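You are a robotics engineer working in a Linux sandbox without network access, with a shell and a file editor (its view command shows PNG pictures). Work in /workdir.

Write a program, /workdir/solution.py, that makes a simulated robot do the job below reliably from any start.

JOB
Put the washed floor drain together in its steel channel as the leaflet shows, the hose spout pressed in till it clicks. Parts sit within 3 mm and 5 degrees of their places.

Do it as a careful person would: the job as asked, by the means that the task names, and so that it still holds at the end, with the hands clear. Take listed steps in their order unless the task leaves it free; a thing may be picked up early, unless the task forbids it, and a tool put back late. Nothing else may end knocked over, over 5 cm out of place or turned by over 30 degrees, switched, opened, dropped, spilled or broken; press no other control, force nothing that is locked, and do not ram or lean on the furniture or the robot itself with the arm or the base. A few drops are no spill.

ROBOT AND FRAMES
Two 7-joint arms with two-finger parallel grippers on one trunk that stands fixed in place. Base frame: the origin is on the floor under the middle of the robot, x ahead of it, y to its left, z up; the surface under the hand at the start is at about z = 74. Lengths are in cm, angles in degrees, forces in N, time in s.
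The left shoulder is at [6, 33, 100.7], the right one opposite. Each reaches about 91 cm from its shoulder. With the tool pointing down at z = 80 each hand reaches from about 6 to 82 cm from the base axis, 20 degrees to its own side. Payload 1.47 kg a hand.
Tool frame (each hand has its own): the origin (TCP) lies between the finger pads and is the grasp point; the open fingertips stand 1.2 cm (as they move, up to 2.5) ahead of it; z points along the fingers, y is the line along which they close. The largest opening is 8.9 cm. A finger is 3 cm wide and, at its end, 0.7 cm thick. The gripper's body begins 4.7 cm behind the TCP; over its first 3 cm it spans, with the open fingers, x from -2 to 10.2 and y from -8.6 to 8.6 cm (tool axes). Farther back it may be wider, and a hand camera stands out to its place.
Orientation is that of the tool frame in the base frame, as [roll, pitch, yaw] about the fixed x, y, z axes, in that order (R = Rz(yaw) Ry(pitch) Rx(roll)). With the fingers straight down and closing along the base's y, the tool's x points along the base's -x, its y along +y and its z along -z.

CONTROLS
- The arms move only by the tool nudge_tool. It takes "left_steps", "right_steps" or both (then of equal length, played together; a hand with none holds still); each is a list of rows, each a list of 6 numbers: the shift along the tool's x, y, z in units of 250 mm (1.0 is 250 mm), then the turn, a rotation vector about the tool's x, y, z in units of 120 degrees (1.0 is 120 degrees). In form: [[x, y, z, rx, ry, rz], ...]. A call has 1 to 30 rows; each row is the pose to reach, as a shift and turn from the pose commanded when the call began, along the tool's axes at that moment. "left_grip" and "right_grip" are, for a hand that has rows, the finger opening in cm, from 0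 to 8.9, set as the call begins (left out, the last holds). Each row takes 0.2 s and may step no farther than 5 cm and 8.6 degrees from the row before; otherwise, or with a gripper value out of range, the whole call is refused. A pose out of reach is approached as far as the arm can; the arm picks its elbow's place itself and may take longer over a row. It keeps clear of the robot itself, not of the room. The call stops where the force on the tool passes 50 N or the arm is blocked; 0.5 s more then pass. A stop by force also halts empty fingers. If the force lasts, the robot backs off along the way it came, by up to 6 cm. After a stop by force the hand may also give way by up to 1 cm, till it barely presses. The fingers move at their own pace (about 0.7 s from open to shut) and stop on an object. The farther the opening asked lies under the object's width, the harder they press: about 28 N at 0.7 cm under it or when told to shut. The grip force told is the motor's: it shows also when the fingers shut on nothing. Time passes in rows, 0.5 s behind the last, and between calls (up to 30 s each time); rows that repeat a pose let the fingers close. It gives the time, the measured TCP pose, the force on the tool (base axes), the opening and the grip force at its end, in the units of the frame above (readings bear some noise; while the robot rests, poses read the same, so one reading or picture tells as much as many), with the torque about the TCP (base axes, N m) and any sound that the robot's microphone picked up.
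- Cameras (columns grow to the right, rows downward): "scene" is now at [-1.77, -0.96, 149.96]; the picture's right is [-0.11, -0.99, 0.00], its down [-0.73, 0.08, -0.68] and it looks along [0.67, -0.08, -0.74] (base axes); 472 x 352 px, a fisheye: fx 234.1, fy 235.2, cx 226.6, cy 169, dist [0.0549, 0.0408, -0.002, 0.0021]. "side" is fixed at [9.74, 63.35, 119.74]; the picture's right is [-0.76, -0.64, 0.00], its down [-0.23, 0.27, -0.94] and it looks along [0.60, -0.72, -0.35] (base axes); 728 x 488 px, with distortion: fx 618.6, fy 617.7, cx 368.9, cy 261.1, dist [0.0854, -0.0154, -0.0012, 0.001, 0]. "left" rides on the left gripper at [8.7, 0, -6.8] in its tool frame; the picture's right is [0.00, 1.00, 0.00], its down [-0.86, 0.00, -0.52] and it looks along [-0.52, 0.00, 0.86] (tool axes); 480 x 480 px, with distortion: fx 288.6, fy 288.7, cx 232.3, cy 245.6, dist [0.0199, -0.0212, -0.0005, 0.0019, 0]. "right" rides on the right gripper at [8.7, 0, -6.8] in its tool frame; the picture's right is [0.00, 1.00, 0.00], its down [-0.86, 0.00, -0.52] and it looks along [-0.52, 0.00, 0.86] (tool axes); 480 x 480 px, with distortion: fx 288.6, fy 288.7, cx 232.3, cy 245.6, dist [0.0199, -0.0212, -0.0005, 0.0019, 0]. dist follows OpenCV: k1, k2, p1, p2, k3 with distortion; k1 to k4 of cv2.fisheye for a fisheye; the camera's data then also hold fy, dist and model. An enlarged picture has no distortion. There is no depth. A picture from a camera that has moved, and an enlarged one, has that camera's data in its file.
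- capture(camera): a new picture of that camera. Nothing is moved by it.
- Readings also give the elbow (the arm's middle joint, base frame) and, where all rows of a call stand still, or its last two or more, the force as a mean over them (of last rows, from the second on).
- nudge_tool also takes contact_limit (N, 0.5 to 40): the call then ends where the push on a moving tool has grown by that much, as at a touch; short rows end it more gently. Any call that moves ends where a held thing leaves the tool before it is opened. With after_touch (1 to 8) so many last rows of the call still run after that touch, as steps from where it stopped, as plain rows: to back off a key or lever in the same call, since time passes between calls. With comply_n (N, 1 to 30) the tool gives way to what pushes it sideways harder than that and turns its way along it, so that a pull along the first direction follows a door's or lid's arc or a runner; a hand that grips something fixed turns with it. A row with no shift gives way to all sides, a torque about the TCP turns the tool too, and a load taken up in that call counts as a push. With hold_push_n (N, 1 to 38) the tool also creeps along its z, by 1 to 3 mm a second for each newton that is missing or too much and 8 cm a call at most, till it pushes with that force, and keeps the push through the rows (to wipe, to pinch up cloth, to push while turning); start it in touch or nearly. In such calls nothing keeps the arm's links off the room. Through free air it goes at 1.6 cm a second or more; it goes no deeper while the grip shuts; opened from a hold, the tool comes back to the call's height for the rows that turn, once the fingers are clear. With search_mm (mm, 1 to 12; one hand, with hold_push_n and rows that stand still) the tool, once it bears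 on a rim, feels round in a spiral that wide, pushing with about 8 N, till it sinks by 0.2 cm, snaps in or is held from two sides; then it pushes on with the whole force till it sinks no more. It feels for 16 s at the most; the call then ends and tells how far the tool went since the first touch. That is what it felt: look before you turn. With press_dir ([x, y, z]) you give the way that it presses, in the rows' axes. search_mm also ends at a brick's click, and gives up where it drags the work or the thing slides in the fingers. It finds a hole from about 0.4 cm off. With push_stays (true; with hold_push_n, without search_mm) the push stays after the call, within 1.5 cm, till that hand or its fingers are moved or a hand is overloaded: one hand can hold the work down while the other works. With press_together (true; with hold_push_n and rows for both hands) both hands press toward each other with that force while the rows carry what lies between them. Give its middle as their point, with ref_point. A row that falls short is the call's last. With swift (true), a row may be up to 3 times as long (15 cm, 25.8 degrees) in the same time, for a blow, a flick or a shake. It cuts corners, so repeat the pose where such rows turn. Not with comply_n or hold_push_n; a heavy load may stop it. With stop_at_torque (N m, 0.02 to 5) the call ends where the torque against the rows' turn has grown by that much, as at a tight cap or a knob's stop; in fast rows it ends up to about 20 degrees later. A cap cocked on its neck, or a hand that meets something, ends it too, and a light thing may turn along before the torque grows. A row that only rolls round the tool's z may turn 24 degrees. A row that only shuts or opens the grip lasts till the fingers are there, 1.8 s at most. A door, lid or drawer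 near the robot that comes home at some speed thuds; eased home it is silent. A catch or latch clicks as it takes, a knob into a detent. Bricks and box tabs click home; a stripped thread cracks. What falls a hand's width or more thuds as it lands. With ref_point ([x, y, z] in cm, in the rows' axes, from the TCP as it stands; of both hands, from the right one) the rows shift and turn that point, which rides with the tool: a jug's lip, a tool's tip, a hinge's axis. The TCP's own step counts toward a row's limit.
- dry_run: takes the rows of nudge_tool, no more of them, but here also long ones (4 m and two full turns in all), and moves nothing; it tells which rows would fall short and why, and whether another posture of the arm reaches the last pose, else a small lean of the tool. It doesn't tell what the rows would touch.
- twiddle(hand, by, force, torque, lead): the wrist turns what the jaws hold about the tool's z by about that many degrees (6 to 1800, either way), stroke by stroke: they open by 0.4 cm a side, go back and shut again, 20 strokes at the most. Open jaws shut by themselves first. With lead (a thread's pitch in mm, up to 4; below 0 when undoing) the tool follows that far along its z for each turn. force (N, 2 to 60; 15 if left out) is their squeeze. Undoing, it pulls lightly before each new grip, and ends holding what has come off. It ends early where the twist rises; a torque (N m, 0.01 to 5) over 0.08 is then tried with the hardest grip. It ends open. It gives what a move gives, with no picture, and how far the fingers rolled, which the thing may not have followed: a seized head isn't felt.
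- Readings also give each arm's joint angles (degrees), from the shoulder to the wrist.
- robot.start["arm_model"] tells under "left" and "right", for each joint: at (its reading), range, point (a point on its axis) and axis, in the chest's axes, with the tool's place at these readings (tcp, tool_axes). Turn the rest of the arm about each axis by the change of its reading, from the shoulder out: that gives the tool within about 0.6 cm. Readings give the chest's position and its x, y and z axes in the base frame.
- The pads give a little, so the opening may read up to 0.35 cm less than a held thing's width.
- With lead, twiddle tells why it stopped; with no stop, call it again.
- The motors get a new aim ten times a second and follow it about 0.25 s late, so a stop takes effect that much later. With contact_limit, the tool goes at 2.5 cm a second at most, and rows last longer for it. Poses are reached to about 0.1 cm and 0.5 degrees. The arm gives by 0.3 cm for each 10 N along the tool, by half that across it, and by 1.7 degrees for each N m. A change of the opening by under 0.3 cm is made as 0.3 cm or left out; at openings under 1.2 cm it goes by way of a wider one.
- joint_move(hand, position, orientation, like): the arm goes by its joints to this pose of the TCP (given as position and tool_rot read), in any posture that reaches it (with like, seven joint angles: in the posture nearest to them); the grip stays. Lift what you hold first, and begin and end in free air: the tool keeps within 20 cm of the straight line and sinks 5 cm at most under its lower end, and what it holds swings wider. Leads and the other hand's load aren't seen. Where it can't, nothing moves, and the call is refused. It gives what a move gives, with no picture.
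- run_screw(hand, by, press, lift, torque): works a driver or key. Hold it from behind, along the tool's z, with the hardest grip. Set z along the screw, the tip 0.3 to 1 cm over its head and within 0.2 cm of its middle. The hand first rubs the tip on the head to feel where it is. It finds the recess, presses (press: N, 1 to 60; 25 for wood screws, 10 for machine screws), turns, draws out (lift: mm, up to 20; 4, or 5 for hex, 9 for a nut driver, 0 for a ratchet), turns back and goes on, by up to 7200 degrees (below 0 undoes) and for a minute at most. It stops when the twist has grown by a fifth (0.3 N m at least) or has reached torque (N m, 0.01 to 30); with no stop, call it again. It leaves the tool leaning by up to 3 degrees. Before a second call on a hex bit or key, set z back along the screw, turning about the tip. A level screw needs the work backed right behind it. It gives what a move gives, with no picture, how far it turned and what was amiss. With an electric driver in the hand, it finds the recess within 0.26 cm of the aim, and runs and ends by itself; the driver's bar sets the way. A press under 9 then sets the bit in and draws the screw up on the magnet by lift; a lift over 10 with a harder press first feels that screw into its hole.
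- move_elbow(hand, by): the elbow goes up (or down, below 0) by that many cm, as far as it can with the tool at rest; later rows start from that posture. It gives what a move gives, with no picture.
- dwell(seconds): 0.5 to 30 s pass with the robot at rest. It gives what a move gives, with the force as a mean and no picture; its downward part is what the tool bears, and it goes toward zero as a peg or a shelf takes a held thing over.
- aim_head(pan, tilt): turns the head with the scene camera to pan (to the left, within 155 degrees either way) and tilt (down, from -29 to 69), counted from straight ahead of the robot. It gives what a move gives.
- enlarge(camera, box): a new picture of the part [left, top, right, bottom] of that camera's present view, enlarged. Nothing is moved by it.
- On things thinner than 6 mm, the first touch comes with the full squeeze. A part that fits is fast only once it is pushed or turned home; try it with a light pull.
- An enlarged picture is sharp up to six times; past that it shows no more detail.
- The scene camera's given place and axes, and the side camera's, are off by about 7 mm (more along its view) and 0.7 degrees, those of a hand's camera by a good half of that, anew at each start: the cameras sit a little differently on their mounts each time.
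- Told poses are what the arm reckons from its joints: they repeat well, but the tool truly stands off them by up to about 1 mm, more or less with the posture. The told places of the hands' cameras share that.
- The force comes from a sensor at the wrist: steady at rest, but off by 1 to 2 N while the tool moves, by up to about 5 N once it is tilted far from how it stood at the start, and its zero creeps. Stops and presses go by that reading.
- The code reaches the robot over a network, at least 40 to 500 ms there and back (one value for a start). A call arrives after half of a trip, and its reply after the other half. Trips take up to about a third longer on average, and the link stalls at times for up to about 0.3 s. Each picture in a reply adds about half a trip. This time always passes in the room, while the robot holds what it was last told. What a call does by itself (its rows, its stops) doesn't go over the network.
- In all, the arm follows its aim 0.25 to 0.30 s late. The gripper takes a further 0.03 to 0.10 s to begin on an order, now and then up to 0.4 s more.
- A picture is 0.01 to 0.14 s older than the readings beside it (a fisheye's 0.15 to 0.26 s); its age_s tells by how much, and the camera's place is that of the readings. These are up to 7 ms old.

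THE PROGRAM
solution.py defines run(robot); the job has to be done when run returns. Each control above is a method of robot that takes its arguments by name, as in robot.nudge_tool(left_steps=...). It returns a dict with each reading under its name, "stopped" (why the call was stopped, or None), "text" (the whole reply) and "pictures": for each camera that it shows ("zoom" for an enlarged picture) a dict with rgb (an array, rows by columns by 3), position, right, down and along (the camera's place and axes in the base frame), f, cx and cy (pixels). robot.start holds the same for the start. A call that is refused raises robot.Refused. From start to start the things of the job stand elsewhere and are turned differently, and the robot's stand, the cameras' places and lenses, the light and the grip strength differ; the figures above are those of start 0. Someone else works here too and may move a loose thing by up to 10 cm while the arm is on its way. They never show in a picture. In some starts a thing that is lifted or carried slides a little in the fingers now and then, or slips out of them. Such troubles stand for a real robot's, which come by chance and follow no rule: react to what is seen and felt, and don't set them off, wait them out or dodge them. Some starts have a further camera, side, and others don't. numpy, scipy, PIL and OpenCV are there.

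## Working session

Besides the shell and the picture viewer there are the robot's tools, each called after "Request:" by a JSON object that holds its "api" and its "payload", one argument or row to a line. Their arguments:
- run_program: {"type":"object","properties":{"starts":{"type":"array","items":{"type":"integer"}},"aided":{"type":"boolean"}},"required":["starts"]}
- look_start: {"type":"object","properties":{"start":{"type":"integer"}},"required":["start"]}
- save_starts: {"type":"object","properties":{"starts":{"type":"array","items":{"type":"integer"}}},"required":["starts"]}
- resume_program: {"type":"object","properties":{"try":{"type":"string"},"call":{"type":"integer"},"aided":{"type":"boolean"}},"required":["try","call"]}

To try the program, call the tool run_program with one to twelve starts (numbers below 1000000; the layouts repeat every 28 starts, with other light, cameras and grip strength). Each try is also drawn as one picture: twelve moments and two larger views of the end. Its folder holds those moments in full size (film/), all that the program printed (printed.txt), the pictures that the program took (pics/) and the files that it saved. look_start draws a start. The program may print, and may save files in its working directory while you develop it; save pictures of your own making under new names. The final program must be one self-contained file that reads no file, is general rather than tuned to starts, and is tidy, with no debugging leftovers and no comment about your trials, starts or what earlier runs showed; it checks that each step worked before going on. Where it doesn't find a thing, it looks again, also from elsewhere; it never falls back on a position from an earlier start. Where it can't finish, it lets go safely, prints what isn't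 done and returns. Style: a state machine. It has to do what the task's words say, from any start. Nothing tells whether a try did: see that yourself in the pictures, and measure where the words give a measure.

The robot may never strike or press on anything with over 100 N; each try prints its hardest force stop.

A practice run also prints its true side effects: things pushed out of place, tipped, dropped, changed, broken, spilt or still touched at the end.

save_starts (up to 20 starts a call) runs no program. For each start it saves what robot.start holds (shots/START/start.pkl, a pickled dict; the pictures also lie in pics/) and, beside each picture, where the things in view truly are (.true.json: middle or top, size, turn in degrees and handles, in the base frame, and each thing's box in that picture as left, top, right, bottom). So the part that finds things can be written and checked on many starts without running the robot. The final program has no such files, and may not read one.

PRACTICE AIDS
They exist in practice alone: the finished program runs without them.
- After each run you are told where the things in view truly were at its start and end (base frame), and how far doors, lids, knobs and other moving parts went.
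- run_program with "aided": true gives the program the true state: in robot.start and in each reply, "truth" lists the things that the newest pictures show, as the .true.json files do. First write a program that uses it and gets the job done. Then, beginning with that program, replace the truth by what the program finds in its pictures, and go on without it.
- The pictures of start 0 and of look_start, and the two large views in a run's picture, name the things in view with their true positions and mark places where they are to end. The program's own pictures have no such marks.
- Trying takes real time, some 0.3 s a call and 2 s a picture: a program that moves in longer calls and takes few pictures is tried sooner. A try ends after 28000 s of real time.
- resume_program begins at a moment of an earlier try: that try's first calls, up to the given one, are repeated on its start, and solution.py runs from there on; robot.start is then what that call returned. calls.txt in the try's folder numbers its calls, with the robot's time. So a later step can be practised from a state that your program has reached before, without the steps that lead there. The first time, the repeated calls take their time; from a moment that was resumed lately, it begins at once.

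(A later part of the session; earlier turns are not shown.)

```bash
cd /workdir; cat dev/src/10_geometry* dev/src/20_gripper* dev/src/25_parts*
```

```text
"""Puts the floor drain together: seal, odour trap, dip tube, hair basket, two combs, grate, spout.

Every thing is known by its shape. The hand cameras find it, a planner chooses hand and grip, and a
state machine takes each part through find, pick, (hand over,) seat, check and press.
Lengths are in cm, angles in degrees, forces in N; a pose is a 4 x 4 matrix.
"""
import re
from dataclasses import dataclass, field, replace
from enum import Enum, auto
from functools import cached_property, lru_cache, partial
from itertools import product

import cv2
import numpy as np
from numpy.linalg import inv, norm
from scipy.optimize import least_squares
from scipy.spatial import cKDTree
from scipy.spatial.distance import cdist
from scipy.spatial.transform import Rotation

# ---------------------------------------------------------------- geometry

UP = np.array([0.0, 0.0, 1.0])
SIDES = (-1, 1)


def pose(R=np.eye(3), p=(0, 0, 0)):
    T = np.eye(4)
    T[:3, :3], T[:3, 3] = R, p
    return T


def shift(*p):
    return pose(p=np.ravel(p))


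def turn(axis, angle):
    return pose(Rotation.from_euler(axis, angle, degrees=True).as_matrix())


def twist(v):
    """The pose that shifts by v[:3] and turns by the rotation vector v[3:] (radians)."""
    return pose(Rotation.from_rotvec(v[3:]).as_matrix(), v[:3])


def put(T, points):
    """Points in the frame that T is given in; T may be a stack of poses."""
    points = np.asarray(points, float)
    origin = T[..., :3, 3] if points.ndim == 1 else T[..., None, :3, 3]
    return points @ np.swapaxes(T[..., :3, :3], -1, -2) + origin


def unit(v):
    return v / np.maximum(norm(v, axis=-1, keepdims=True), 1e-9)


def angle_between(a, b):
    return np.degrees(np.arccos(np.clip((unit(a) * unit(b)).sum(-1), -1, 1)))


def rotation_vector(A, B):
    """The turn from pose A to pose B, in degrees about A's axes."""
    return Rotation.from_matrix(A[:3, :3].T @ B[:3, :3]).as_rotvec(degrees=True)


def apart(A, B):
    """The distance and the angle between two poses."""
    return np.array([norm(A[:3, 3] - B[:3, 3]), norm(rotation_vector(A, B))])


def heading_of(T):
    return np.degrees(np.arctan2(T[1, 0], T[0, 0]))


def flattened(T):
    """A pose with its tilt taken out."""
    return shift(T[:3, 3]) @ turn('z', heading_of(T))


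def line(A, B, step, angle):
    """Poses on the straight way from A to B, at most step and angle apart; A is left out."""
    move, spin = B[:3, 3] - A[:3, 3], np.radians(rotation_vector(A, B))
    count = int((apart(A, B) / (step, angle)).max()) + 1
    return [shift(move * t) @ A @ twist(np.r_[0, 0, 0, spin * t]) for t in np.arange(1, count + 1) / count]


@lru_cache(None)
def aim(heading, lean=0):
    """A tool that points down with its camera toward heading, the fingers leaning that way too."""
    return turn('z', heading) @ turn('y', -lean) @ turn('x', 180)


def steps(a, b, spacing):
    return np.linspace(a, b, int(np.ceil(np.max(np.abs(np.subtract(b, a))) / spacing)) + 1)


# ---------------------------------------------------------------- shapes

def block(x, y, z0, z1, at=(0, 0), bore=0):
    return at[0] - x, at[1] - y, z0, at[0] + x, at[1] + y, z1, bore


def rectangle(x, y, z, at=(0, 0)):
    corners = [(at[0] + a * x, at[1] + b * y, z) for a, b in ((-1, -1), (1, -1), (1, 1), (-1, 1))]
    return list(zip(corners, corners[1:] + corners[:1]))


def uprights(x, y, z0, z1, at=(0, 0)):
    return [(a, (*a[:2], z1)) for a, _ in rectangle(x, y, z0, at)]


class Shape:
    """A body made of a (radius, height) profile turned about z and of blocks.

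    lines are its straight edges; echoes are the shifts along x at which these nearly match themselves.
    """

    def __init__(self, profile=(), blocks=(), lines=(), spacing=0.25, echoes=()):
        self.echoes = echoes
        profile = np.array(profile, float).reshape(-1, 2)
        self.segments = np.c_[profile[:-1], profile[1:]]
        self.blocks = np.array(blocks, float).reshape(-1, 7)
        self.cloud = np.vstack(list(self._surface(spacing)))
        self.tree = cKDTree(self.cloud)
        self.middle, self.half = (self.cloud.min(0) + self.cloud.max(0)) / 2, np.ptp(self.cloud, axis=0) / 2
        self.radius = norm(self.cloud - self.middle, axis=1).max()
        self.sparse = self.cloud[np.unique(np.round(self.cloud / 0.8), axis=0, return_index=True)[1]]
        a = np.radians(np.arange(0, 360, 7.5))
        edges = [(np.c_[r * np.cos(a), r * np.sin(a), z + 0 * a], np.c_[-np.sin(a), np.cos(a), 0 * a])
                 for r, z in np.unique(profile, axis=0) if r > 0]
        edges += [self._line(*ends, 1.75 * spacing) for ends in np.array(lines, float)]
        self.edges = [np.vstack(column) for column in zip(*edges)]

    def _surface(self, spacing):
        for r0, z0, r1, z1 in self.segments:
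            for r, z in steps((r0, z0), (r1, z1), spacing):
                a = np.linspace(0, 2 * np.pi, int(2 * np.pi * r / spacing) + 1, endpoint=False)
                yield np.c_[r * np.cos(a), r * np.sin(a), z + 0 * a]
        for b in self.blocks:
            grid = np.stack(np.meshgrid(*[steps(b[i], b[i + 3], spacing) for i in range(3)]), -1).reshape(-1, 3)
            yield grid[((grid == b[:3]) | (grid == b[3:6])).any(1) & (norm(grid[:, :2], axis=1) >= b[6])]

    @staticmethod
    def _line(a, b, spacing):
        n = max(2, int(norm(b - a) / spacing))
        return a + (np.arange(n)[:, None] + 0.5) / n * (b - a), np.tile(unit(b - a), (n, 1))

    def outline(self, eye):
        """The edge points that show from eye, with their tangents."""
        edges = [self.edges]
        for r0, z0, r1, z1 in self.segments:
            if z1 - z0 > 0.35:
                grazing = (r0 + (r1 - r0) / (z1 - z0) * (eye[2] - z0)) / max(norm(eye[:2]), 1e-6)
                for side in SIDES if abs(grazing) < 1 else ():
                    a = np.arctan2(eye[1], eye[0]) + side * np.arccos(grazing)
                    ends = np.array([(r * np.cos(a), r * np.sin(a), z) for r, z in ((r0, z0), (r1, z1))])
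                    edges.append(self._line(*ends, 0.25))
        points, tangents = (np.vstack(column) for column in zip(*edges))
        shown = self.cast(eye, unit(points - eye)) > norm(points - eye, axis=1) - 0.08
        return points[shown], tangents[shown]

    def room(self, centres, radii, limit):
        """How far each ball stays from the surface, told up to limit."""
        room = np.full(radii.shape, float(limit))
        near = (np.abs(centres - self.middle) - self.half).max(-1) < radii + limit
        for group in (near & (radii < 1.05), near & (radii >= 1.05)):
            if group.any():
                distance = self.tree.query(centres[group], distance_upper_bound=radii[group].max() + limit, eps=0.03)[0]
                room[group] = np.minimum(distance - radii[group], limit)
        return room

    def cast(self, eye, rays):
        """How far each ray from eye goes till it meets the body."""
        (x, y, z), (u, v, w) = eye, rays.T[..., None]
        r0, z0, r1, z1 = self.segments.T
        flat = np.abs(z1 - z0) < 1e-3
        with np.errstate(all='ignore'):
            t = (z0[flat] - z) / w
            r = np.hypot(x + t * u, y + t * v)
            hits = [np.where((r - r0[flat]) * (r - r1[flat]) <= 0, t, -1)]
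            slope = ((r1 - r0) / (z1 - z0))[~flat]
            r = r0[~flat] + slope * (z - z0[~flat])
            a, b, c = u * u + v * v - (slope * w) ** 2, x * u + y * v - r * slope * w, x * x + y * y - r * r
            for side in SIDES:
                t = (side * np.sqrt(b * b - a * c) - b) / a
                hits.append(np.where((z + t * w - z0[~flat]) * (z + t * w - z1[~flat]) <= 0, t, -1))
            near, far = -np.inf, np.inf
            for i, d in enumerate((u, v, w)):
                t0, t1 = (self.blocks[:, i] - eye[i]) / d, (self.blocks[:, i + 3] - eye[i]) / d
                near, far = np.maximum(near, np.minimum(t0, t1)), np.minimum(far, np.maximum(t0, t1))
            hits.append(np.where((near < far) & (np.hypot(x + near * u, y + near * v) >= self.blocks[:, 6]), near, -1))
        hits = np.hstack(hits)
        return np.where(hits > 0, hits, np.inf).min(1)


def channel_shape():
    lines = (rectangle(15, 6, 10.65) + rectangle(15, 6, 7.05) + uprights(15, 6, 7.05, 10.65)
             + rectangle(14.85, 5.85, 10.65) + rectangle(14.6, 5.6, 10.35) + rectangle(13.75, 5.6, 7.45))
    blocks = [block(15, 6, 7.05, 7.45, bore=4.8)]
    for s in SIDES:
        blocks += [block(15, 0.075, 7.05, 10.65, (0, s * 5.925)), block(15, 0.2, 7.05, 10.35, (0, s * 5.8)),
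                   block(0.075, 6, 7.05, 10.65, (s * 14.925, 0)), block(0.2, 6, 7.05, 10.35, (s * 14.8, 0)),
                   block(0.625, 6, 7.05, 9.95, (s * 14.375, 0))]
        lines += [((s * x, -5.6, 9.95), (s * x, 5.6, 9.95)) for x in (13.75, 14.6)]
    for s, t in product(SIDES, SIDES):
        blocks += [block(0.4, 0.4, 0, 7.05, (s * 12.5, t * 4.7)), block(1.15, 1.15, 0, 0.8, (s * 12.5, t * 4.7))]
        for side in SIDES:
            inner, outer = s * 8.8 + side * 0.745, s * 8.8 + side * 1.03
            lines += [((inner, t * 5.1, 7.45), (inner, t * 5.1, 9.35)), ((outer, t * 5.1, 7.45), (outer, t * 5.1, 9.6))]
    sump = [(2.85, 4.85), (2.85, 0.75), (2.45, 0.75), (2.45, 5.1), (2.6, 5.25), (4.8, 5.25), (4.8, 7.45)]
    return Shape([(5.2, 7.05), (5.2, 4.85)] + sump, blocks, lines)


def comb_shape():
    blocks = [block(0.7, 5.55, 0, 0.28), block(0.7, 1, 0, 2.25)]
    lines = (rectangle(0.7, 5.55, 0) + uprights(0.7, 5.55, 0, 2.05)
             + rectangle(0.7, 1, 2.25) + uprights(0.7, 1, 0.28, 2.25))
    for s in SIDES:
        blocks.append(block(0.7, 0.175, 0, 2.05, (0, s * 5.375)))
        lines += rectangle(0.7, 0.175, 2.05, (0, s * 5.375))
        for x in (-0.7, 0.7):
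            lines += [((x, s, 0.28), (x, s * 5.2, 0.28)), ((x, s * 5.2, 0.28), (x, s * 5.2, 2.05))]
        blocks += [block(0.13, 0.13, 0, 1.95, (0, s * (1.5 + 0.64 * i))) for i in range(6)]
    return Shape((), blocks, lines)


def grate_shape():
    lines = rectangle(14.52, 5.52, 0.3) + rectangle(14.52, 5.52, 0)
    for s, t, i, edge in product(SIDES, SIDES, range(10), (-0.21, 0.21)):
        x = s * (3.2 + 1.05 * i) + edge
        lines.append(((x, t * 1.7, 0.3), (x, t * 3.2, 0.3)))
    collar = [(2, 0.3), (2, 1.9), (1.9, 2), (1.65, 2), (1.5, 1.85), (1.5, 0)]
    return Shape(collar, [block(14.52, 5.52, 0, 0.3, bore=1.5)], lines, echoes=(-2.1, -1.05, 1.05, 2.1))


CHANNEL, COMB, GRATE = channel_shape(), comb_shape(), grate_shape()
SEAL = Shape([(2.1, 0), (2.3, 0), (2.4, 0.1), (2.4, 1.6), (2.9, 1.6), (2.9, 2.3), (2.8, 2.4), (2.3, 2.4), (2.1, 2.2),
              (2.1, 0)])
TRAP = Shape([(0, 0), (1.9, 0), (2.05, 0.15), (2.05, 4.4), (2.7, 4.4), (2.7, 5.16), (2.6, 5.26), (1.96, 5.26),
              (1.76, 5.06), (1.76, 0.3), (0, 0.3)])
TUBE = Shape([(0.9, 0), (1.2, 0), (1.2, 2.3), (1.7, 3.2), (1.7, 4), (2.6, 4), (2.6, 4.7), (2.5, 4.8), (1.7, 4.8),
              (1.5, 4.6), (1.5, 3.2), (0.9, 2.3), (0.9, 0)])
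BASKET = Shape([(0, 0), (1.45, 0), (1.45, 0.75), (2.7, 0.75), (2.7, 1.8), (2.46, 1.8), (2.46, 0.93), (1.2, 0.93),
                (1.2, 0.2), (0.38, 0.2), (0.38, 1.72), (0.7, 1.72), (0.7, 2.6), (0.6, 2.7), (0, 2.7)])
SPOUT = Shape([(0.9, 0), (1.3, 0), (1.45, 0.15), (1.45, 1.2), (2.1, 1.2), (2.1, 1.9), (1.9, 2.1), (1.55, 2.1),
               (1.45, 3.3), (1.3, 4.5), (1.15, 5.7), (0.9, 5.7), (0.9, 0)])
LEAFLET = Shape((), [block(14.85, 21, -0.3, 0)], rectangle(14.85, 21, 0), spacing=0.6)


# ---------------------------------------------------------------- the gripper

WIDEST = 8.9


def fingertip(width):
    """How far the fingertips stand ahead of the tool's origin at this opening."""
    return np.sqrt(30.25 - (width / 2 - 0.9) ** 2) - 3


@lru_cache(None)
def gripper(width):
    """The gripper, its camera and the wrist as balls (x, y, z, radius) in the tool's frame."""
    tip, half = fingertip(width), width / 2
    elbow = np.interp(width, (0, 5.8, 8.9), (4.2, 6.7, 7.7)), np.interp(width, (0, 5.8, 8.9), (-4, -5.4, -6.8))
    rods = [((0.5, 0, -9), (0, 0, -14), 3.4), ((0, 0, -15), (0, 0, -26), 4.1), ((3.5, 0, -13), (8, 0, -9), 1),
            ((-4.3, -1, -9.5), (-4.3, 1, -9.5), 1.7), ((-4.3, -1, -11), (-4.3, 1, -11), 1.7),
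            ((8.7, 0, -7.7), (8.7, 0, -9), 2.1), ((0.5, -3.3, -8.5), (0.5, 3.3, -8.5), 2.9)]
    rods += [((x, -4.4, -5.5), (x, 4.4, -5.5), 1) for x in (-1.3, 0.5, 2.3)]
    for s in SIDES:
        pad, backing = s * (half + 0.33), s * (half + 0.87)
        rods += [((x, pad, tip - 0.34), (x, pad, tip - 3.8), 0.33) for x in (-1.2, -0.6, 0, 0.6, 1.2)]
        rods += [((-1.25, s * (half + y), tip - 0.12), (1.25, s * (half + y), tip - 0.12), 0.12) for y in (0.12, 0.54)]
        rods += [((x, backing, tip - 1), (x, backing, tip - 3.8), 0.43) for x in (-0.4, 0.4)]
        rods += [((x, s * (half + 0.8), tip - 4.5), (x, s * elbow[0], elbow[1]), 0.85) for x in (-0.6, 0.6)]
    return np.array([(*p, r) for a, b, r in rods for p in steps(a, b, max(r, 0.5))])


def fingertips(heading, lean, width):
    """The tool's pose in which the fingertips bear on a level surface at the origin."""
    return aim(heading, lean) @ shift(1.15 * bool(lean), 0, -fingertip(width))


def pad_margin(points, width):
    """How far the pads, closed to this width, could be off before their edges met one of these points."""
    x, y, z = np.abs(points[:, 0]), np.abs(points[:, 1]) - width / 2, points[:, 2] - fingertip(width)
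    margin = np.hypot(np.maximum(x - 1.15, 0), np.maximum(z + 0.4, 0)) - 0.4
    return margin[(y > 0.12) & (y < 0.8)].min(initial=np.inf)


def sweep(*widths):
    return np.vstack([gripper(round(width, 1)) for width in widths])


def dots(points, radius=0):
    return np.c_[points, np.full(len(points), radius)]


def placed(balls, T):
    """Balls carried along to pose T, or to each of a stack of poses."""
    centres = put(T, balls[:, :3])
    return np.concatenate([centres, np.broadcast_to(balls[:, 3:], centres.shape[:-1] + (1,))], -1)


def gap(a, b):
    return (cdist(a[:, :3], b[:, :3]) - a[:, 3:] - b[:, 3]).min()


# ---------------------------------------------------------------- the parts and how to hold them

@dataclass
class Hold:
    """A place to pinch a part: the pads close along frame's y onto its origin; lean 0 comes down frame's z."""
    frame: np.ndarray
    width: float
    leans: tuple = range(-165, 181, 15)
    final: bool = False
    cost: float = 0
    margin: float = 0.25        # what the pads' edges have to keep from the rest of the part
    depths: tuple = (1.4, 1, 0.7, 0.45, 0.25)
    asides: tuple = (0, -0.7, 0.7, -1.15, 1.15)


@dataclass
class Grip:
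    """The tool's pose in a part's frame, with the part's width there; a final grip may bring it to its seat."""
    pose: np.ndarray
    width: float
    final: bool = False
    cost: float = 0
    swivel: float = 0           # by how much the closing fingers turn the part on the spot

    @property
    def opening(self):
        return min(WIDEST, self.width + 1.8 + abs(self.swivel) / 14)


def distinct(grips, count, usable=lambda grip: True):
    """The first few usable grips that differ from each other."""
    chosen = []
    for grip in grips:
        if len(chosen) == count:
            break
        if all((apart(grip.pose, other.pose) > (1.2, 10)).any() for other in chosen) and usable(grip):
            chosen.append(grip)
    return chosen


@dataclass(eq=False)
class Kind:
    name: str
    shape: Shape
    colour: str
    tilts: tuple                # the tilts at which it can lie on a level surface
    spin: int = 0               # the turn about z that leaves it alike; 0 if it is round
    seats: tuple = ()           # its poses in the finished drain, in the channel's frame
    holds: tuple = ()
    mouth: float = 0            # how far above its seat it first meets its guide
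    entry: float = 0            # how far above its seat the fingers may let go of it
    pusher: tuple = None        # the opening and the height at which the fingertips can push it home
    clicks: bool = False
    soft: bool = False          # it squashes and falls out if it is gripped from outside
    swivels: tuple = (0,)

    @cached_property
    def spins(self):
        return np.array([turn('z', a) for a in range(0, 360, self.spin or 15)])

    def grounded(self, T):
        """The pose in which, turned like T, it touches the ground with its middle over the origin."""
        return shift(*-put(T, self.shape.middle)[:2], -put(T, self.shape.cloud)[:, 2].min()) @ T

    def resting(self, tilt, heading):
        return self.grounded(turn('z', heading) @ turn('y', tilt))

    @cached_property
    def rests(self):
        """For each tilt, its resting poses at all headings."""
        step = 20 if self.shape.radius < 5 else 7.5
        return [[self.resting(tilt, heading) for heading in np.arange(0, 360 if tilt % 180 else self.spin or 1, step)]
                for tilt in self.tilts]

    @cached_property
    def tumbles(self):
        """Its poses for all the ways in which it may have fallen among other things, in groups."""
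        if self.spin:
            rolls = range(0, 181, 45) if len(self.tilts) > 1 else (0, 15, 30, 48)
            return [[turn('z', heading) @ turn('x', pitch) @ turn('y', roll) @ shift(-self.shape.middle)
                     for heading, pitch in product(range(0, 360, 10), (-22, 0, 22))] for roll in rolls]
        return [[turn('z', heading) @ turn('y', tilt) @ shift(-self.shape.middle)
                 for heading in np.arange(0, 360, 20 / max(np.sin(np.radians(tilt)), 0.05))]
                for tilt in range(0, 181, 18)]

    @cached_property
    def grips(self):
        """All grips that its holds allow, the firmest first."""
        grips = []
        for hold in self.holds:
            for lean, depth, aside in product(hold.leans, hold.depths, hold.asides):
                T = hold.frame @ aim(0, lean) @ shift(aside, 0, depth - fingertip(hold.width))
                final = hold.final and abs(lean) <= 50
                cost = hold.cost + 0.5 * (1.4 - depth) + 0.5 * aside ** 2 + final * (abs(lean) / 30) ** 1.5
                balls = placed(gripper(hold.width), T)
                if (pad_margin(put(inv(T), self.shape.cloud), hold.width) >= hold.margin
                        and self.shape.room(balls[:, :3], balls[:, 3], 0.1).min() > -0.15):
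                    swivels = (0,) if aside else self.swivels
                    grips += [Grip(T, hold.width, final, cost + abs(a) / 15, a) for a in swivels]
        return sorted(grips, key=lambda grip: grip.cost)


TOP = (0, -8, 8, -15, 15, -22, 22, -30, 30, 38, 45, 50)
FLANK = tuple(s * a for s in SIDES for a in range(60, 181, 15))
FOOT = tuple(180 + a for a in TOP)
ACROSS, ON_EDGE = turn('z', 90), turn('x', 90) @ turn('y', 90)

SEAL_HOLDS = (
    *[Hold(shift(0, s * 2.18, 1.9), 1.4, TOP, final=True, margin=-1, asides=(0,)) for s in SIDES],
    *[Hold(shift(0, s * 1.93, 0.4), 0.9, FOOT, margin=-1, asides=(0,)) for s in SIDES],
    Hold(shift(2.2, 0, 1.2) @ ON_EDGE, 2.4, range(-30, 31, 15), cost=1))
TRAP_HOLDS = (
    Hold(shift(0, 0, 4.9), 5.4, TOP + FLANK, final=True),
    Hold(shift(0, 0, 2), 4.1, FLANK),
    Hold(shift(0, 0, 0.8), 4.1, FOOT))
TUBE_HOLDS = (
    Hold(shift(0, 0, 4.45), 5.2, TOP + FLANK, final=True),
    Hold(shift(0, 0, 0.7), 2.4, FLANK))
BASKET_HOLDS = (
    Hold(shift(0, 0, 1.35), 5.4, TOP, final=True, depths=(0.7, 0.45, 0.25)),    # deeper in, the rim creeps up the pads
    Hold(shift(0, 0, 1.35), 5.4, FLANK),
    Hold(shift(0, 0, 2.25), 1.4, TOP, final=True, cost=0.8))
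COMB_HOLDS = (
    Hold(shift(0, 0, 1.7) @ ACROSS, 1.4, TOP + (60,), final=True),
    *[Hold(shift(0, 0, 1.5) @ turn('y', a) @ ACROSS, 1.4, TOP, cost=2 + abs(a) / 10) for a in (-22, -12, 12, 22)],
    Hold(shift(0, 5.1, 0.8) @ ACROSS, 1.4, TOP + FOOT, cost=1),
    *[Hold(shift(0, y, 0.2) @ ACROSS, 1.4, FOOT, cost=2, depths=(1, 0.5)) for y in (0, 3.3)],
    *[Hold(shift(0, y, width / 2) @ ON_EDGE, width, TOP, cost=cost, depths=(1, 0.55, 0.25), margin=0.1)
      for y, width, cost in ((-5.1, 2.05, 1), (5.1, 2.05, 1), (-3.3, 1.95, 2), (3.3, 1.95, 2), (0, 2.25, 2))])
GRATE_HOLDS = tuple(Hold(shift(0, 0, 1.4) @ turn('z', a), 4, TOP, final=True) for a in range(0, 180, 15))
SPOUT_HOLDS = (
    Hold(shift(0, 0, 1.65), 4.2, TOP[:5], final=True, depths=(0.3,)),
    Hold(shift(0, 0, 1.55), 4.2, FLANK, depths=(1.4, 1, 0.7), asides=(0, -0.7, 0.7)),
    Hold(shift(0, 0, 0.45), 2.9, FLANK + (-96, 96), cost=1.5, margin=0.3, depths=(1.4, 1)))

KINDS = {kind.name: kind for kind in (
    Kind('leaflet', LEAFLET, 'printed', tilts=(-63,)),
    Kind('channel', CHANNEL, 'grey', tilts=(0,), spin=180),
    Kind('seal', SEAL, 'black', tilts=(0, 72, 180), holds=SEAL_HOLDS, soft=True,
         seats=(shift(0, 0, 3.68),), mouth=1.6, entry=1.15, pusher=(4.4, 2.4)),
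    Kind('odour trap', TRAP, 'blue', tilts=(0, 81, 180), holds=TRAP_HOLDS,
         seats=(shift(0, 0, 1.68),), mouth=4.4, entry=0.8, pusher=(3.9, 5.26)),
    Kind('dip tube', TUBE, 'grey', tilts=(0, 71, 180), holds=TUBE_HOLDS,
         seats=(shift(0, 0, 2.94),), mouth=4, entry=0.9, pusher=(3.6, 4.8)),
    Kind('hair basket', BASKET, 'green', tilts=(0, 90, 156, 180), holds=BASKET_HOLDS,
         seats=(shift(0, 0, 6.99),), mouth=0.75),
    Kind('hair comb', COMB, 'yellow', tilts=(0, 90, 180), spin=180, holds=COMB_HOLDS, swivels=(0, -20, 20, -38, 38),
         seats=(shift(-8.8, 0, 7.47), shift(8.8, 0, 7.47)), mouth=3.2),
    Kind('grate', GRATE, 'grey', tilts=(0,), spin=180, holds=GRATE_HOLDS,
         seats=(shift(0, 0, 10.07),), mouth=0.7),
    Kind('hose spout', SPOUT, 'grey', tilts=(0, 58, 104, 180), holds=SPOUT_HOLDS,
         seats=(shift(0, 0, 10.8),), mouth=1.2, entry=0.4, pusher=(3.3, 2.1), clicks=True),
)}
ORDER = ('seal', 'odour trap', 'dip tube', 'hair basket', 'hair comb', 'hair comb', 'grate', 'hose spout')


@dataclass(eq=False)
class Thing:
    kind: Kind
    pose: np.ndarray = None
    seat: np.ndarray = None     # its place in the channel's frame, once one is taken
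    done: bool = False

    @property
    def shape(self):
        return self.kind.shape

    @property
    def middle(self):
        return put(self.pose, self.shape.middle)

    @property
    def top(self):
        """A few points that lie over its upper parts, level with its highest."""
        points = put(self.pose, self.shape.sparse)
        points = points[points[:, 2] >= np.percentile(points[:, 2], 75) - 0.01]
        points[:, 2] = put(self.pose, self.shape.cloud)[:, 2].max()
        return points[::len(points) // 50 + 1]

    def swivelled(self, angle):
        """Its pose turned about the upright through its middle; a round thing's with its y level."""
        T = shift(self.middle) @ turn('z', angle) @ shift(-self.middle) @ self.pose
        return T if self.kind.spin else T @ turn('z', np.degrees(np.arctan2(-T[2, 1], -T[2, 0])))

    def pinches(self):
        """Grips for when none of its own holds can be had: wherever two upright pads meet it squarely as it lies."""
        T, shape, grips = self.swivelled(0), self.shape, []
        spots = put(T, shape.middle + np.outer((0, -0.65, 0.65), shape.half * (shape.half == shape.half.max())))
        for spot, heading, lean, depth in product(spots, range(0, 360, 15), range(-36, 61, 12), (1.4, 0.7)):
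            tips = inv(T) @ shift(spot) @ turn('z', heading_of(T @ ACROSS)) @ aim(heading, lean) @ shift(0, 0, depth)
            points = put(inv(tips), shape.cloud)
            points = points[(np.abs(points[:, 0]) < 1.55) & (points[:, 2] < 0)]
            if len(points):
                ends, width = (points[:, 1].min(), points[:, 1].max()), np.ptp(points[:, 1])
                points = points[(np.abs(points[:, 0]) < 1.2) & (points[:, 2] < -0.35)]
                contacts = [points[np.abs(points[:, 1] - end) < 0.08, ::2] for end in ends]
                if 1.2 < width < 7.6 and cdist(*contacts).min(initial=np.inf) < 0.3 * width:
                    cost = 5.4 - depth + 20 * self.kind.soft
                    grips.append(Grip(tips @ shift(0, np.mean(ends), -fingertip(width)), width, cost=cost))
        return sorted(grips, key=lambda grip: grip.cost)

    def swept(self, way):
        """The points that it passes through when it is slid along this way, as balls."""
        return dots(np.concatenate([put(shift(p) @ self.pose, self.shape.sparse) for p in steps(0 * way, way, 1)[2:]]))

    def overlaps(self, other):
        points = put(inv(other.pose) @ self.pose, self.shape.sparse)
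        return (other.shape.room(points, np.zeros(len(points)), 1) < 0.3).mean() > 0.1
```

```bash
cd /workdir; cat dev/src/40_planning* dev/src/50_hand*
```

```text
# ---------------------------------------------------------------- arm and planning

HEADROOM = 11       # the arms travel this high over the table: clear of the channel, wherever it may have been moved
STANDOFF = 7        # how far a hand stays back before and after a handover
OVERRUN = 0.35      # by how much a part may come down deeper than it is meant to
LOOSENING = 0.8     # how far the fingers open to let go in a narrow place
DETOURS = ((4, 0), (3, 4), (9, 5), (15, 3), (15, 12), (2, 12))      # up, and back toward the shoulder


class Arm:
    """The kinematics of one arm. Its postures keep the elbow up and the third joint at zero."""

    def __init__(self, start, name):
        model = start['arm_model'][name]
        self.chest = pose(np.array(start['chest axes']).T, start['chest position'])
        self.at, self.points, self.axes = np.array(model['at']), np.array(model['point']), unit(np.array(model['axis']))
        self.tool = pose(Rotation.from_matrix(np.array(model['tool_axes']).T).as_matrix(), model['tcp'])
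        self.mirror = np.sign(self.axes[0, 2])
        self.shoulder = put(self.chest, self.points[1])
        self.side = np.sign(self.shoulder[1])
        tool, joints = self.forward(np.zeros((1, 7)))
        self.tool_at_zero = (inv(self.chest) @ tool[0])[:3, :3]
        self.wrist = put(inv(tool[0]), joints[0, 5]) @ self.tool_at_zero.T
        self.upper, self.fore = np.diff(joints[0, [1, 3, 5]], axis=0) @ self.chest[:3, :3] @ (1j, 0, 1)

    def forward(self, q):
        """The tool's poses and the joints' places for a stack of postures."""
        T, joints = np.tile(self.chest, (len(q), 1, 1)), []
        for point, axis, angle in zip(self.points, self.axes, np.radians(q - self.at).T):
            joints.append(put(T, point))
            link = np.tile(np.eye(4), (len(q), 1, 1))
            link[:, :3, :3] = Rotation.from_rotvec(angle[:, None] * axis).as_matrix()
            link[:, :3, 3] = point - link[:, :3, :3] @ point
            T = T @ link
        return T @ self.tool, np.stack(joints, 1)

    def solve(self, poses):
        """The postures for a stack of tool poses, and how awkward each is (infinite if out of reach)."""
        poses = inv(self.chest) @ poses
        R = poses[:, :3, :3] @ self.tool_at_zero.T
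        base = poses[:, :3, 3] + R[:, :, 2] * self.wrist[2] - self.points[1]
        a, b, offset = abs(self.upper), abs(self.fore), 0 * base
        for _ in range(12):
            wrist = base + offset
            pan, reach = np.arctan2(wrist[:, 1], wrist[:, 0]), wrist[:, 2] + 1j * norm(wrist[:, :2], axis=1)
            bend = np.arccos(np.clip((abs(reach) ** 2 - a * a - b * b) / (2 * a * b), -1, 1))
            upper = np.angle(reach / (a + b * np.exp(1j * bend)))
            pitch = upper + bend - np.angle(self.fore)
            fore = Rotation.from_euler('ZY', np.c_[pan, pitch]).as_matrix()
            hand = np.swapaxes(fore, 1, 2) @ R
            before, offset = offset, unit(fore[:, :, 2] - R[:, :, 2] * hand[:, 2, 2:]) * -self.wrist[0]
        lift = upper - np.angle(self.upper)
        q = np.degrees(np.c_[pan, lift, 0 * pan, pitch - lift, np.arctan2(hand[:, 1, 2], hand[:, 0, 2]),
                             np.arccos(np.clip(hand[:, 2, 2], -1, 1)), np.arctan2(hand[:, 2, 1], -hand[:, 2, 0])])
        q[:, ::2] *= self.mirror
        fine = ((norm(offset - before, axis=1) < 0.05) & (np.abs(q[:, [0, 1, 4, 6]]) < (120, 105, 150, 160)).all(1)
                & (q[:, 3] > 36) & (q[:, 3] < 165) & (q[:, 5] > 12) & (q[:, 5] < 160))
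        cost = (2 * ramp(q[:, 3], 65, 36) ** 2 + ramp(q[:, 3], 130, 165) + ramp(q[:, 5], 40, 12) ** 2
                + 0.5 * (q[:, 4] / 100) ** 2 + 0.5 * (q[:, 6] / 140) ** 4)
        return q, np.where(fine, cost, np.inf)

    def limbs(self, q):
        """The balls of forearm and upper arm for a stack of postures."""
        joints = self.forward(q)[1]
        shoulder, elbow, wrist = joints[:, 1], joints[:, 3], joints[:, 5]
        centres = np.hstack([np.linspace(wrist, elbow, 7, axis=1), np.linspace(elbow, shoulder, 4, axis=1)])
        return np.dstack([centres, np.full(centres.shape[:2], 6.0)])

    def body(self, q, width):
        return np.concatenate([placed(sweep(width), self.forward(q)[0]), self.limbs(q)], 1)


@dataclass
class Scene:
    """What stands in the way: the table top and some things; the gripper may come closer to them by slack."""
    table: float
    things: list
    slack: float = 0

    def aloft(self):
        return Scene(self.table + HEADROOM, self.things)

    def climb(self, shape, T):
        """How far a thing at pose T has to rise to travel."""
        return max(self.table + HEADROOM + 1.8 - put(T, shape.sparse)[:, 2].min(), 3)

    def room(self, balls, limit=1.5):
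        room = np.minimum(balls[..., 2] - balls[..., 3] - self.table, limit)
        for thing in self.things:
            room = np.minimum(room, thing.shape.room(put(inv(thing.pose), balls[..., :3]), balls[..., 3], limit))
        return room

    def bears(self, shape, T):
        """Whether a thing could lie at this pose: neither afloat nor sunk into something."""
        skin, core = (dots(put(T, shape.middle + k * (shape.cloud - shape.middle))) for k in (1, 0.5))
        return self.room(skin).min() < 0.5 and self.room(core).min() > 0.16

    def tightness(self, widths, poses):
        """How close the gripper comes to anything at these openings and poses; infinite if it would touch."""
        balls = placed(sweep(*widths), poses)
        room, finger = self.room(balls) + self.slack, balls[..., 3] < 0.5
        fingers, rest = room[finger].min(), room[~finger].min()
        if fingers < 0.08 or rest < 0.4:
            return np.inf
        return ramp(fingers, 0.3, 0.08) * 0.3 + ramp(rest, 1.5, 0.4) ** 2 * 1.5


def route(climb, aside=(0, 0, 0)):
    """The shifts that lead out from a place: first aside, then up."""
    return np.array([shift(p) for p in (*steps(np.zeros(3), aside, 0.5)[:-1], *steps(aside, aside + climb * UP, 1))])


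def beside(points):
    """How far points in the channel's frame stay outside its rim, seen from above."""
    return (np.abs(points[:, :2]) - CHANNEL.half[:2]).max(1).min()


def ways_out(thing, channel):
    """The shortest level shifts after which a thing can be lifted past the channel's rim; more if it lies far under."""
    points = put(inv(channel.pose) @ thing.pose, thing.shape.sparse)
    if points[:, 2].max() > 7 or beside(points) > 2:
        return [np.zeros(3)]
    ways = [np.zeros(3)] * int(beside(points) > 0.4)
    for heading in range(0, 360, 30):
        for way in steps(np.zeros(3), turn('z', heading)[:3, 0] * 14, 0.5)[1:]:
            if CHANNEL.room(points + way, np.zeros(len(points)), 1).min() < 0.15:
                break
            if beside(points + way) > 2 and norm(way) > 2:
                ways.append(channel.pose[:3, :3] @ way)
                break
    return sorted(ways, key=norm)[:3 if beside(points) > -4 else 6]


def best_pose(arm, poses, scene, tightness, routes, extra=0):
    """The handiest of these tool poses from which the arm can also follow one of the routes: (cost, index, route)."""
    q, cost = arm.solve(poses)
    cost, best, ends = cost + extra, (np.inf, None, None), np.array([shifts[-1] for shifts in routes])
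    for i in np.argsort(cost):
        if cost[i] >= best[0]:
            break
        if cost[i] + tightness(poses[[i]]) >= best[0]:
            continue
        for shifts, above, cost_above in zip(routes, *arm.solve(ends @ poses[i])):
            total = cost[i] + cost_above / 3 + 0.3 * norm(shifts[-1, :2, 3])
            if (total < best[0] and np.abs(above - q[i]).max() < 60
                    and scene.room(arm.limbs(np.array([q[i], above]))).min() > 0.5):
                total += tightness(shifts @ poses[i])
                best = (total, i, shifts) if total < best[0] else best
    return best


def plan_pick(arm, thing, grip, scene, routes, tried):
    """How to take a thing out of a scene with this grip, rather not as already tried: (cost, tool pose, route)."""
    def tightness(poses):
        around = scene.tightness((grip.opening, grip.width), poses)
        return around if np.isinf(around) else around + Scene(-np.inf, [thing]).tightness([grip.opening], poses)

    poses = thing.swivelled(grip.swivel) @ thing.kind.spins @ grip.pose
    poses = poses[(poses[:, 2, 2] < -0.45) & (np.abs(poses[:, 2, 1]) < (0.5 if thing.kind.spin else 0.35))]
    if not len(poses):
        return np.inf, None, None
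    extra = 1.5 * (1 + poses[:, 2, 2])
    for T in tried:
        change = (poses - T)[:, :3]
        extra += 2.5 * (norm(change[..., 3], axis=1) < 1.5) * (norm(change[..., :3], axis=(1, 2)) < 0.6)
    cost, i, shifts = best_pose(arm, poses, scene, tightness, routes, extra)
    return cost, None if i is None else poses[i], shifts


def plan_release(arm, grip, places, scene, climb, extra=0):
    """How to bring a held part down to one of these poses and let go: (cost, index)."""
    tightness = partial(scene.tightness, (grip.width, grip.width + LOOSENING))
    return best_pose(arm, places @ grip.pose, scene, tightness, [route(climb)], extra)[:2]


def plan_handover(giver, given, taker, taken, kind, scene):
    """Where in the air the taker can get its grip on a part that the giver holds: (cost, part's pose, taker's grip)."""
    def clearance(grip):
        room = 1
        for back, (still, moving) in product((0, 1, 2, 4), ((given, grip), (grip, given))):
            room = min(room, gap(placed(sweep(still.width), still.pose),
                                 placed(sweep(moving.width, moving.opening), moving.pose @ shift(0, 0, -back))))
            if room < 0.3:
                break
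        return room

    takes = np.array([shift(x, 0, scene.table + z) @ aim(-taker.side * heading, lean) @ turn('z', roll)
                      for (x, z), heading, lean, roll
                      in product(((46, 24), (54, 27)), (45, 70, 95), range(15, 91, 15), range(0, 360, 30))])
    q_take, cost_take = taker.solve(takes)
    cost_take += taker.solve(takes @ shift(0, 0, -STANDOFF))[1]
    best = np.inf, None, None
    for spin in kind.spins:
        grip = replace(taken, pose=spin @ taken.pose)
        room = clearance(grip)
        if room < 0.3:
            continue
        gives = takes @ inv(grip.pose) @ given.pose
        q_give, cost = giver.solve(gives)
        cost += giver.solve(gives @ shift(0, 0, -STANDOFF))[1] + cost_take + 3 * (1 - room)
        for i in np.argsort(cost)[:6]:
            if cost[i] < best[0]:
                a, b = taker.body(q_take[[i]], grip.opening)[0], giver.body(q_give[[i]], given.width)[0]
                limbs = min(gap(taker.limbs(q_take[[i]])[0], b), gap(giver.limbs(q_give[[i]])[0], a))
                if limbs > 4 and scene.aloft().room(np.vstack([a, b])).min() > 1:
                    best = cost[i], takes[i] @ inv(grip.pose), grip
    return best


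def plan_way(arm, start, goal, width, load, scene, other):
    """Tool poses that lead from the posture start to goal, clear of the scene and of the other arm's balls."""
    def free(a, b):
        postures = steps(a, b, 2)
        balls = np.concatenate([arm.body(postures, width), placed(load, arm.forward(postures)[0])], 1)
        return min(scene.room(balls).min(), min(gap(row, other) for row in balls[::2]) - 1)

    def detours(T):
        inward = unit((arm.shoulder - T[:3, 3]) * (1, 1, 0))
        poses = [shift(UP * up + inward * back) @ T for up, back in DETOURS]
        q, cost = arm.solve(np.array(poses + [T @ shift(0, 0, -10)]))
        return [[]] + [[posture] for posture in q[np.isfinite(cost)]]

    end = arm.solve(goal[None])[0][0]
    needed = min(1.2, free(start, start) - 0.25, free(end, end) - 0.25)
    ways = [[start, *a, *b, end] for a, b in product(detours(arm.forward(start[None])[0][0]), detours(goal))]
    clear = lru_cache(None)(lambda a, b: free(np.array(a), np.array(b)) >= needed)
    for way in sorted(ways, key=lambda way: norm(np.diff(way, axis=0), axis=1).sum()):
        legs = list(zip(way, way[1:]))
        if all(clear(tuple(a), tuple(b)) for a, b in legs):
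            return arm.forward(np.vstack([steps(a, b, 0.5) for a, b in legs]))[0]
    return None


def plan_looks(hand, points, scene, earlier, leans, count=3):
    """Tool poses that show these points on a slant and otherwise than the earlier views did, the best first."""
    middle, arm, lens, other, load = points.mean(0), hand.arm, hand.lens_pose, hand.other.bulk, hand.load_balls
    near = max(21, 1.9 * norm(points - middle, axis=1).max())
    choices = list(product(range(0, 360, 15), leans, np.radians((31, 14)), (1, 1.25, 1.6, 2.1)))
    poses = np.array([shift(middle) @ aim(heading, lean) @ shift(-lens[:3, 3])
                      @ shift(near * far * np.sin(a), 0, -near * far * np.cos(a)) for heading, lean, a, far in choices])
    cameras = poses @ lens
    sights = unit(middle - cameras[:, :3, 3])
    q, cost = arm.solve(poses)
    cost += 1.5 * np.array(choices)[:, 3] + np.abs(angle_between(sights, -UP) - 32) / 12
    cost += norm(q - hand.posture, axis=1) / 120
    for view in earlier:
        cost += 3 * ramp(angle_between(sights, middle - view.eye), 45, 10)
        cost += 2 * ramp(angle_between(cameras[:, :3, 0], view.T[:3, 0]), 70, 20)
    local = put(inv(cameras), points)
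    cost += 8 * (np.abs(local[..., :2]).max(-1) > 0.76 * local[..., 2]).mean(1)
    best = []
    for i in np.argsort(cost)[:np.isfinite(cost).sum()]:
        if len(best) == count and cost[i] > best[-1][0]:
            break
        body = np.vstack([arm.body(q[[i]], hand.width)[0], placed(load, poses[i])])
        if scene.aloft().room(body).min() >= 1.5 and gap(body, other) > 4:
            hidden = 1 - in_sight(cameras[i, :3, 3], points, np.vstack([body, other]), scene.things).mean()
            best = sorted(best + [(cost[i] + 10 * hidden, i)])[:count]
    return [poses[i] for _, i in best]


# ---------------------------------------------------------------- the robot

class Trouble(Exception):
    """A step did not work out."""


class Lost(Trouble):
    """The part is not where it should be."""


class Link:
    """The robot's controls, with its latest readings and a count of the clicks it has heard."""

    def __init__(self, robot):
        self.robot, self.reading, self.clicks = robot, dict(robot.start), 0

    def call(self, control, **arguments):
        try:
            reply = getattr(self.robot, control)(**arguments)
        except self.robot.Refused as refusal:
            raise Trouble(f'{control} was refused: {refusal}') from refusal
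        self.reading.update(reply)
        self.clicks += bool(re.search('heard:.*(snap|click)', reply['text']))
        return reply


class Hand:
    """One arm with its gripper and camera, and the part that it holds."""

    def __init__(self, link, name):
        self.link, self.name, self.arm, self.camera = link, name, Arm(link.reading, name), Camera()
        self.bias = np.zeros(3)     # added to its readings, so that both hands agree on where the channel is
        self.lens = View.of(link.reading['pictures'][name], Camera(), None)
        self.lens_pose = inv(self.pose) @ self.lens.told
        self.home = shift(30, 50 * self.arm.side, 108) @ aim(0, 15)
        self.other = self.load = self.grip = None
        self.asked = WIDEST

    def read(self, what):
        return np.array(self.link.reading[f'{self.name}_{what}'], float)

    @property
    def pose(self):
        return shift(self.read('position') + self.bias) @ turn('xyz', self.read('tool_rot'))

    @property
    def posture(self):
        return self.read('joint angles')

    @property
    def width(self):
        return float(self.read('width'))

    @property
    def parked(self):
        return apart(self.pose, self.home)[0] < 3

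    @property
    def balls(self):
        return np.vstack([placed(sweep(self.width), self.pose), self.arm.limbs(self.posture[None])[0]])

    @property
    def load_balls(self):
        """What it holds, as balls in the tool's frame."""
        points = put(inv(self.grip.pose), self.load.shape.sparse) if self.load else np.zeros((0, 3))
        return dots(points, 0.3)

    @property
    def bulk(self):
        return np.vstack([self.balls, placed(self.load_balls, self.pose)])

    def look(self, point=None, radius=None):
        """A picture of the surroundings of a point, or of all that the camera sees."""
        size = self.lens.size.min()
        corner, side = np.zeros(2), size
        if point is not None:
            local = put(inv(self.pose @ self.lens_pose @ self.camera.mount), point)
            depth = max(local[2], 1)
            side = np.clip(2 * radius * self.lens.focus * norm(local) / depth ** 2, size / 5, size)
            corner = np.clip(local[:2] / depth * self.lens.focus + self.lens.centre - side / 2, 0, size - side)
        reply = self.link.call('enlarge', camera=self.name, box=[int(v) for v in (*corner, *(corner + side))])
        view = View.of(reply['pictures']['zoom'], self.camera, np.vstack([self.balls, self.other.balls]))
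        view.told = shift(self.bias) @ view.told
        self.mind_loads()
        return view

    def mind_loads(self):
        """Keeps track of what the hands hold, and notices when it is gone."""
        for hand in (self.other, self):
            part = hand.load
            if part:
                part.pose = hand.pose @ inv(hand.grip.pose)
                if hand.width < hand.asked + 0.2:
                    hand.load = None
                    raise Lost(f'the {part.kind.name} has slipped out of the fingers')

    def play(self, poses, opening=None, **options):
        """Runs through these poses; tells whether it got to the end."""
        if opening is not None:
            options[f'{self.name}_grip'] = self.asked = float(np.clip(opening, 0, WIDEST))
        for chunk in np.array_split(poses, (len(poses) + 29) // 30):
            start = self.pose
            rows = [np.r_[put(inv(start), T[:3, 3]) / 25, rotation_vector(start, T) / 120].tolist() for T in chunk]
            reply = self.link.call('nudge_tool', **{f'{self.name}_steps': rows}, **options)
            options.pop(f'{self.name}_grip', None)
            self.mind_loads()
            if reply['stopped'] or (apart(self.pose, chunk[-1]) > (1, 4)).any():
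                return False
        return True

    def set_fingers(self, opening):
        self.play([self.pose] * 4, opening)

    def take(self, part, grip):
        self.set_fingers(grip.width - 1)
        if not -0.55 < self.width - grip.width < 0.35:
            raise Trouble(f'the fingers closed to {self.width:.1f} cm on the {part.kind.name}')
        self.load, self.grip = part, replace(grip, pose=inv(part.pose) @ self.pose)

    def release(self, opening):
        self.load = None
        self.set_fingers(opening)

    def back_off(self, scene):
        """Gets clear of whatever it was near to, and unwinds an arm that has twisted out of its usual posture."""
        if not self.load and self.read('grip_force') > 2.5:
            self.set_fingers(self.width + LOOSENING)
        if gap(self.bulk, self.other.bulk) < 4 and not self.load:
            self.move(self.pose @ shift(0, 0, -STANDOFF))
        self.lift(scene)
        q, cost = self.arm.solve(shift(0, 0, 9) @ self.pose[None])
        if np.isfinite(cost[0]) and np.abs(q[0] - self.posture).max() > 70 and gap(self.bulk, self.other.bulk) > 15:
            self.rise(9)
            self.swing(self.pose)

    def move(self, goal):
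        """Goes straight to goal through free air; coming off a push, that takes a second go."""
        for _ in range(2):
            if self.play(line(self.pose, goal, 2, 4) + [goal]):
                return
            if self.link.reading['stopped']:
                break
        raise Trouble(f'the {self.name} hand was held up')

    def feel(self, goal, force, step):
        """Goes straight toward goal until the force has grown by so much; tells whether it got there."""
        return self.play(line(self.pose, goal, step, 2), contact_limit=force)

    def push(self, goal, force):
        """Bears toward goal with up to this force; an aim that is left beyond the tool is then taken back to it."""
        self.feel(goal, force, max(0.18, apart(self.pose, goal)[0] / 29))
        if not self.link.reading['stopped']:
            self.play(line(self.pose, shift(self.pose[:3, 3] - goal[:3, 3]) @ self.pose, 3, 2))

    def trim(self, goal):
        """Takes out what is left between the tool and goal."""
        if (apart(self.pose, goal) > (0.07, 0.4)).any():
            self.move(goal)

    def rise(self, height):
        if height > 0.1:
            self.move(shift(0, 0, height) @ self.pose)

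    def lift(self, scene):
        """Rises to the travelling height."""
        self.rise(scene.aloft().table + 1 - (self.bulk[:, 2] - self.bulk[:, 3]).min())

    def swing(self, goal):
        """Goes to goal by its joints, into the posture that the planner reckons with; this takes much free air."""
        angles = Rotation.from_matrix(goal[:3, :3]).as_euler('xyz', degrees=True)
        self.link.call('joint_move', hand=self.name, position=(goal[:3, 3] - self.bias).tolist(),
                       orientation=angles.tolist(), like=self.arm.solve(goal[None])[0][0].tolist())
        self.link.call('dwell', seconds=0.5)
        self.mind_loads()
        if (apart(self.pose, goal) > (1, 4)).any():
            raise Trouble(f'the {self.name} hand did not arrive')

    def raise_elbow(self):
        """Brings the elbow back up if it has drifted aside."""
        q, cost = self.arm.solve(self.pose[None])
        if np.isinf(cost[0]) or norm(self.arm.forward(q)[1][0, 3] - self.read('elbow')) > 5:
            self.link.call('move_elbow', hand=self.name, by=15)
            self.mind_loads()

    def way_to(self, goal, scene, opening=None):
        width = max(self.width, opening or 0)
        return plan_way(self.arm, self.posture, goal, width, self.load_balls, scene, self.other.bulk)

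    def travel(self, goal, scene, opening=None):
        """Goes to goal around everything in the scene; where it falls short, it plans anew."""
        self.lift(scene)
        for _ in range(3):
            way = self.way_to(goal, scene.aloft(), opening)
            if way is None:
                raise Trouble(f'there is no free way for the {self.name} hand')
            rows, stride = [self.pose], (2.2, 4.5) if self.load else (3.2, 6.5)
            for T, following in zip(way, [*way[1:], goal]):
                if (apart(rows[-1], following) > stride).any():
                    rows.append(T)
            for leg in np.array_split(rows[1:] + [goal, goal], len(rows) // 13 + 1):
                arrived, opening = self.play(leg, opening), None
                if 'force' in (self.link.reading['stopped'] or ''):
                    raise Trouble(f'the {self.name} hand met something')
                self.raise_elbow()
                if not arrived:
                    break
            else:
                return
        raise Trouble(f'the {self.name} hand did not arrive')

    def park(self, scene):
        if not self.parked:
            self.travel(self.home, scene)

    def look_at(self, points, scene, earlier=(), margin=2, leans=()):
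        """Goes to where these points show well, at one of these leans if it can, and takes a picture of them."""
        middle = points.mean(0)
        for choice in filter(len, (leans, range(-30, 61, 15))):
            for goal in plan_looks(self, points, scene, earlier, choice):
                if self.way_to(goal, scene) is not None:
                    self.travel(goal, scene)
                    return self.look(middle, norm(points - middle, axis=1).max() + margin)
        raise Trouble(f'the {self.name} hand finds no place to look from')
```

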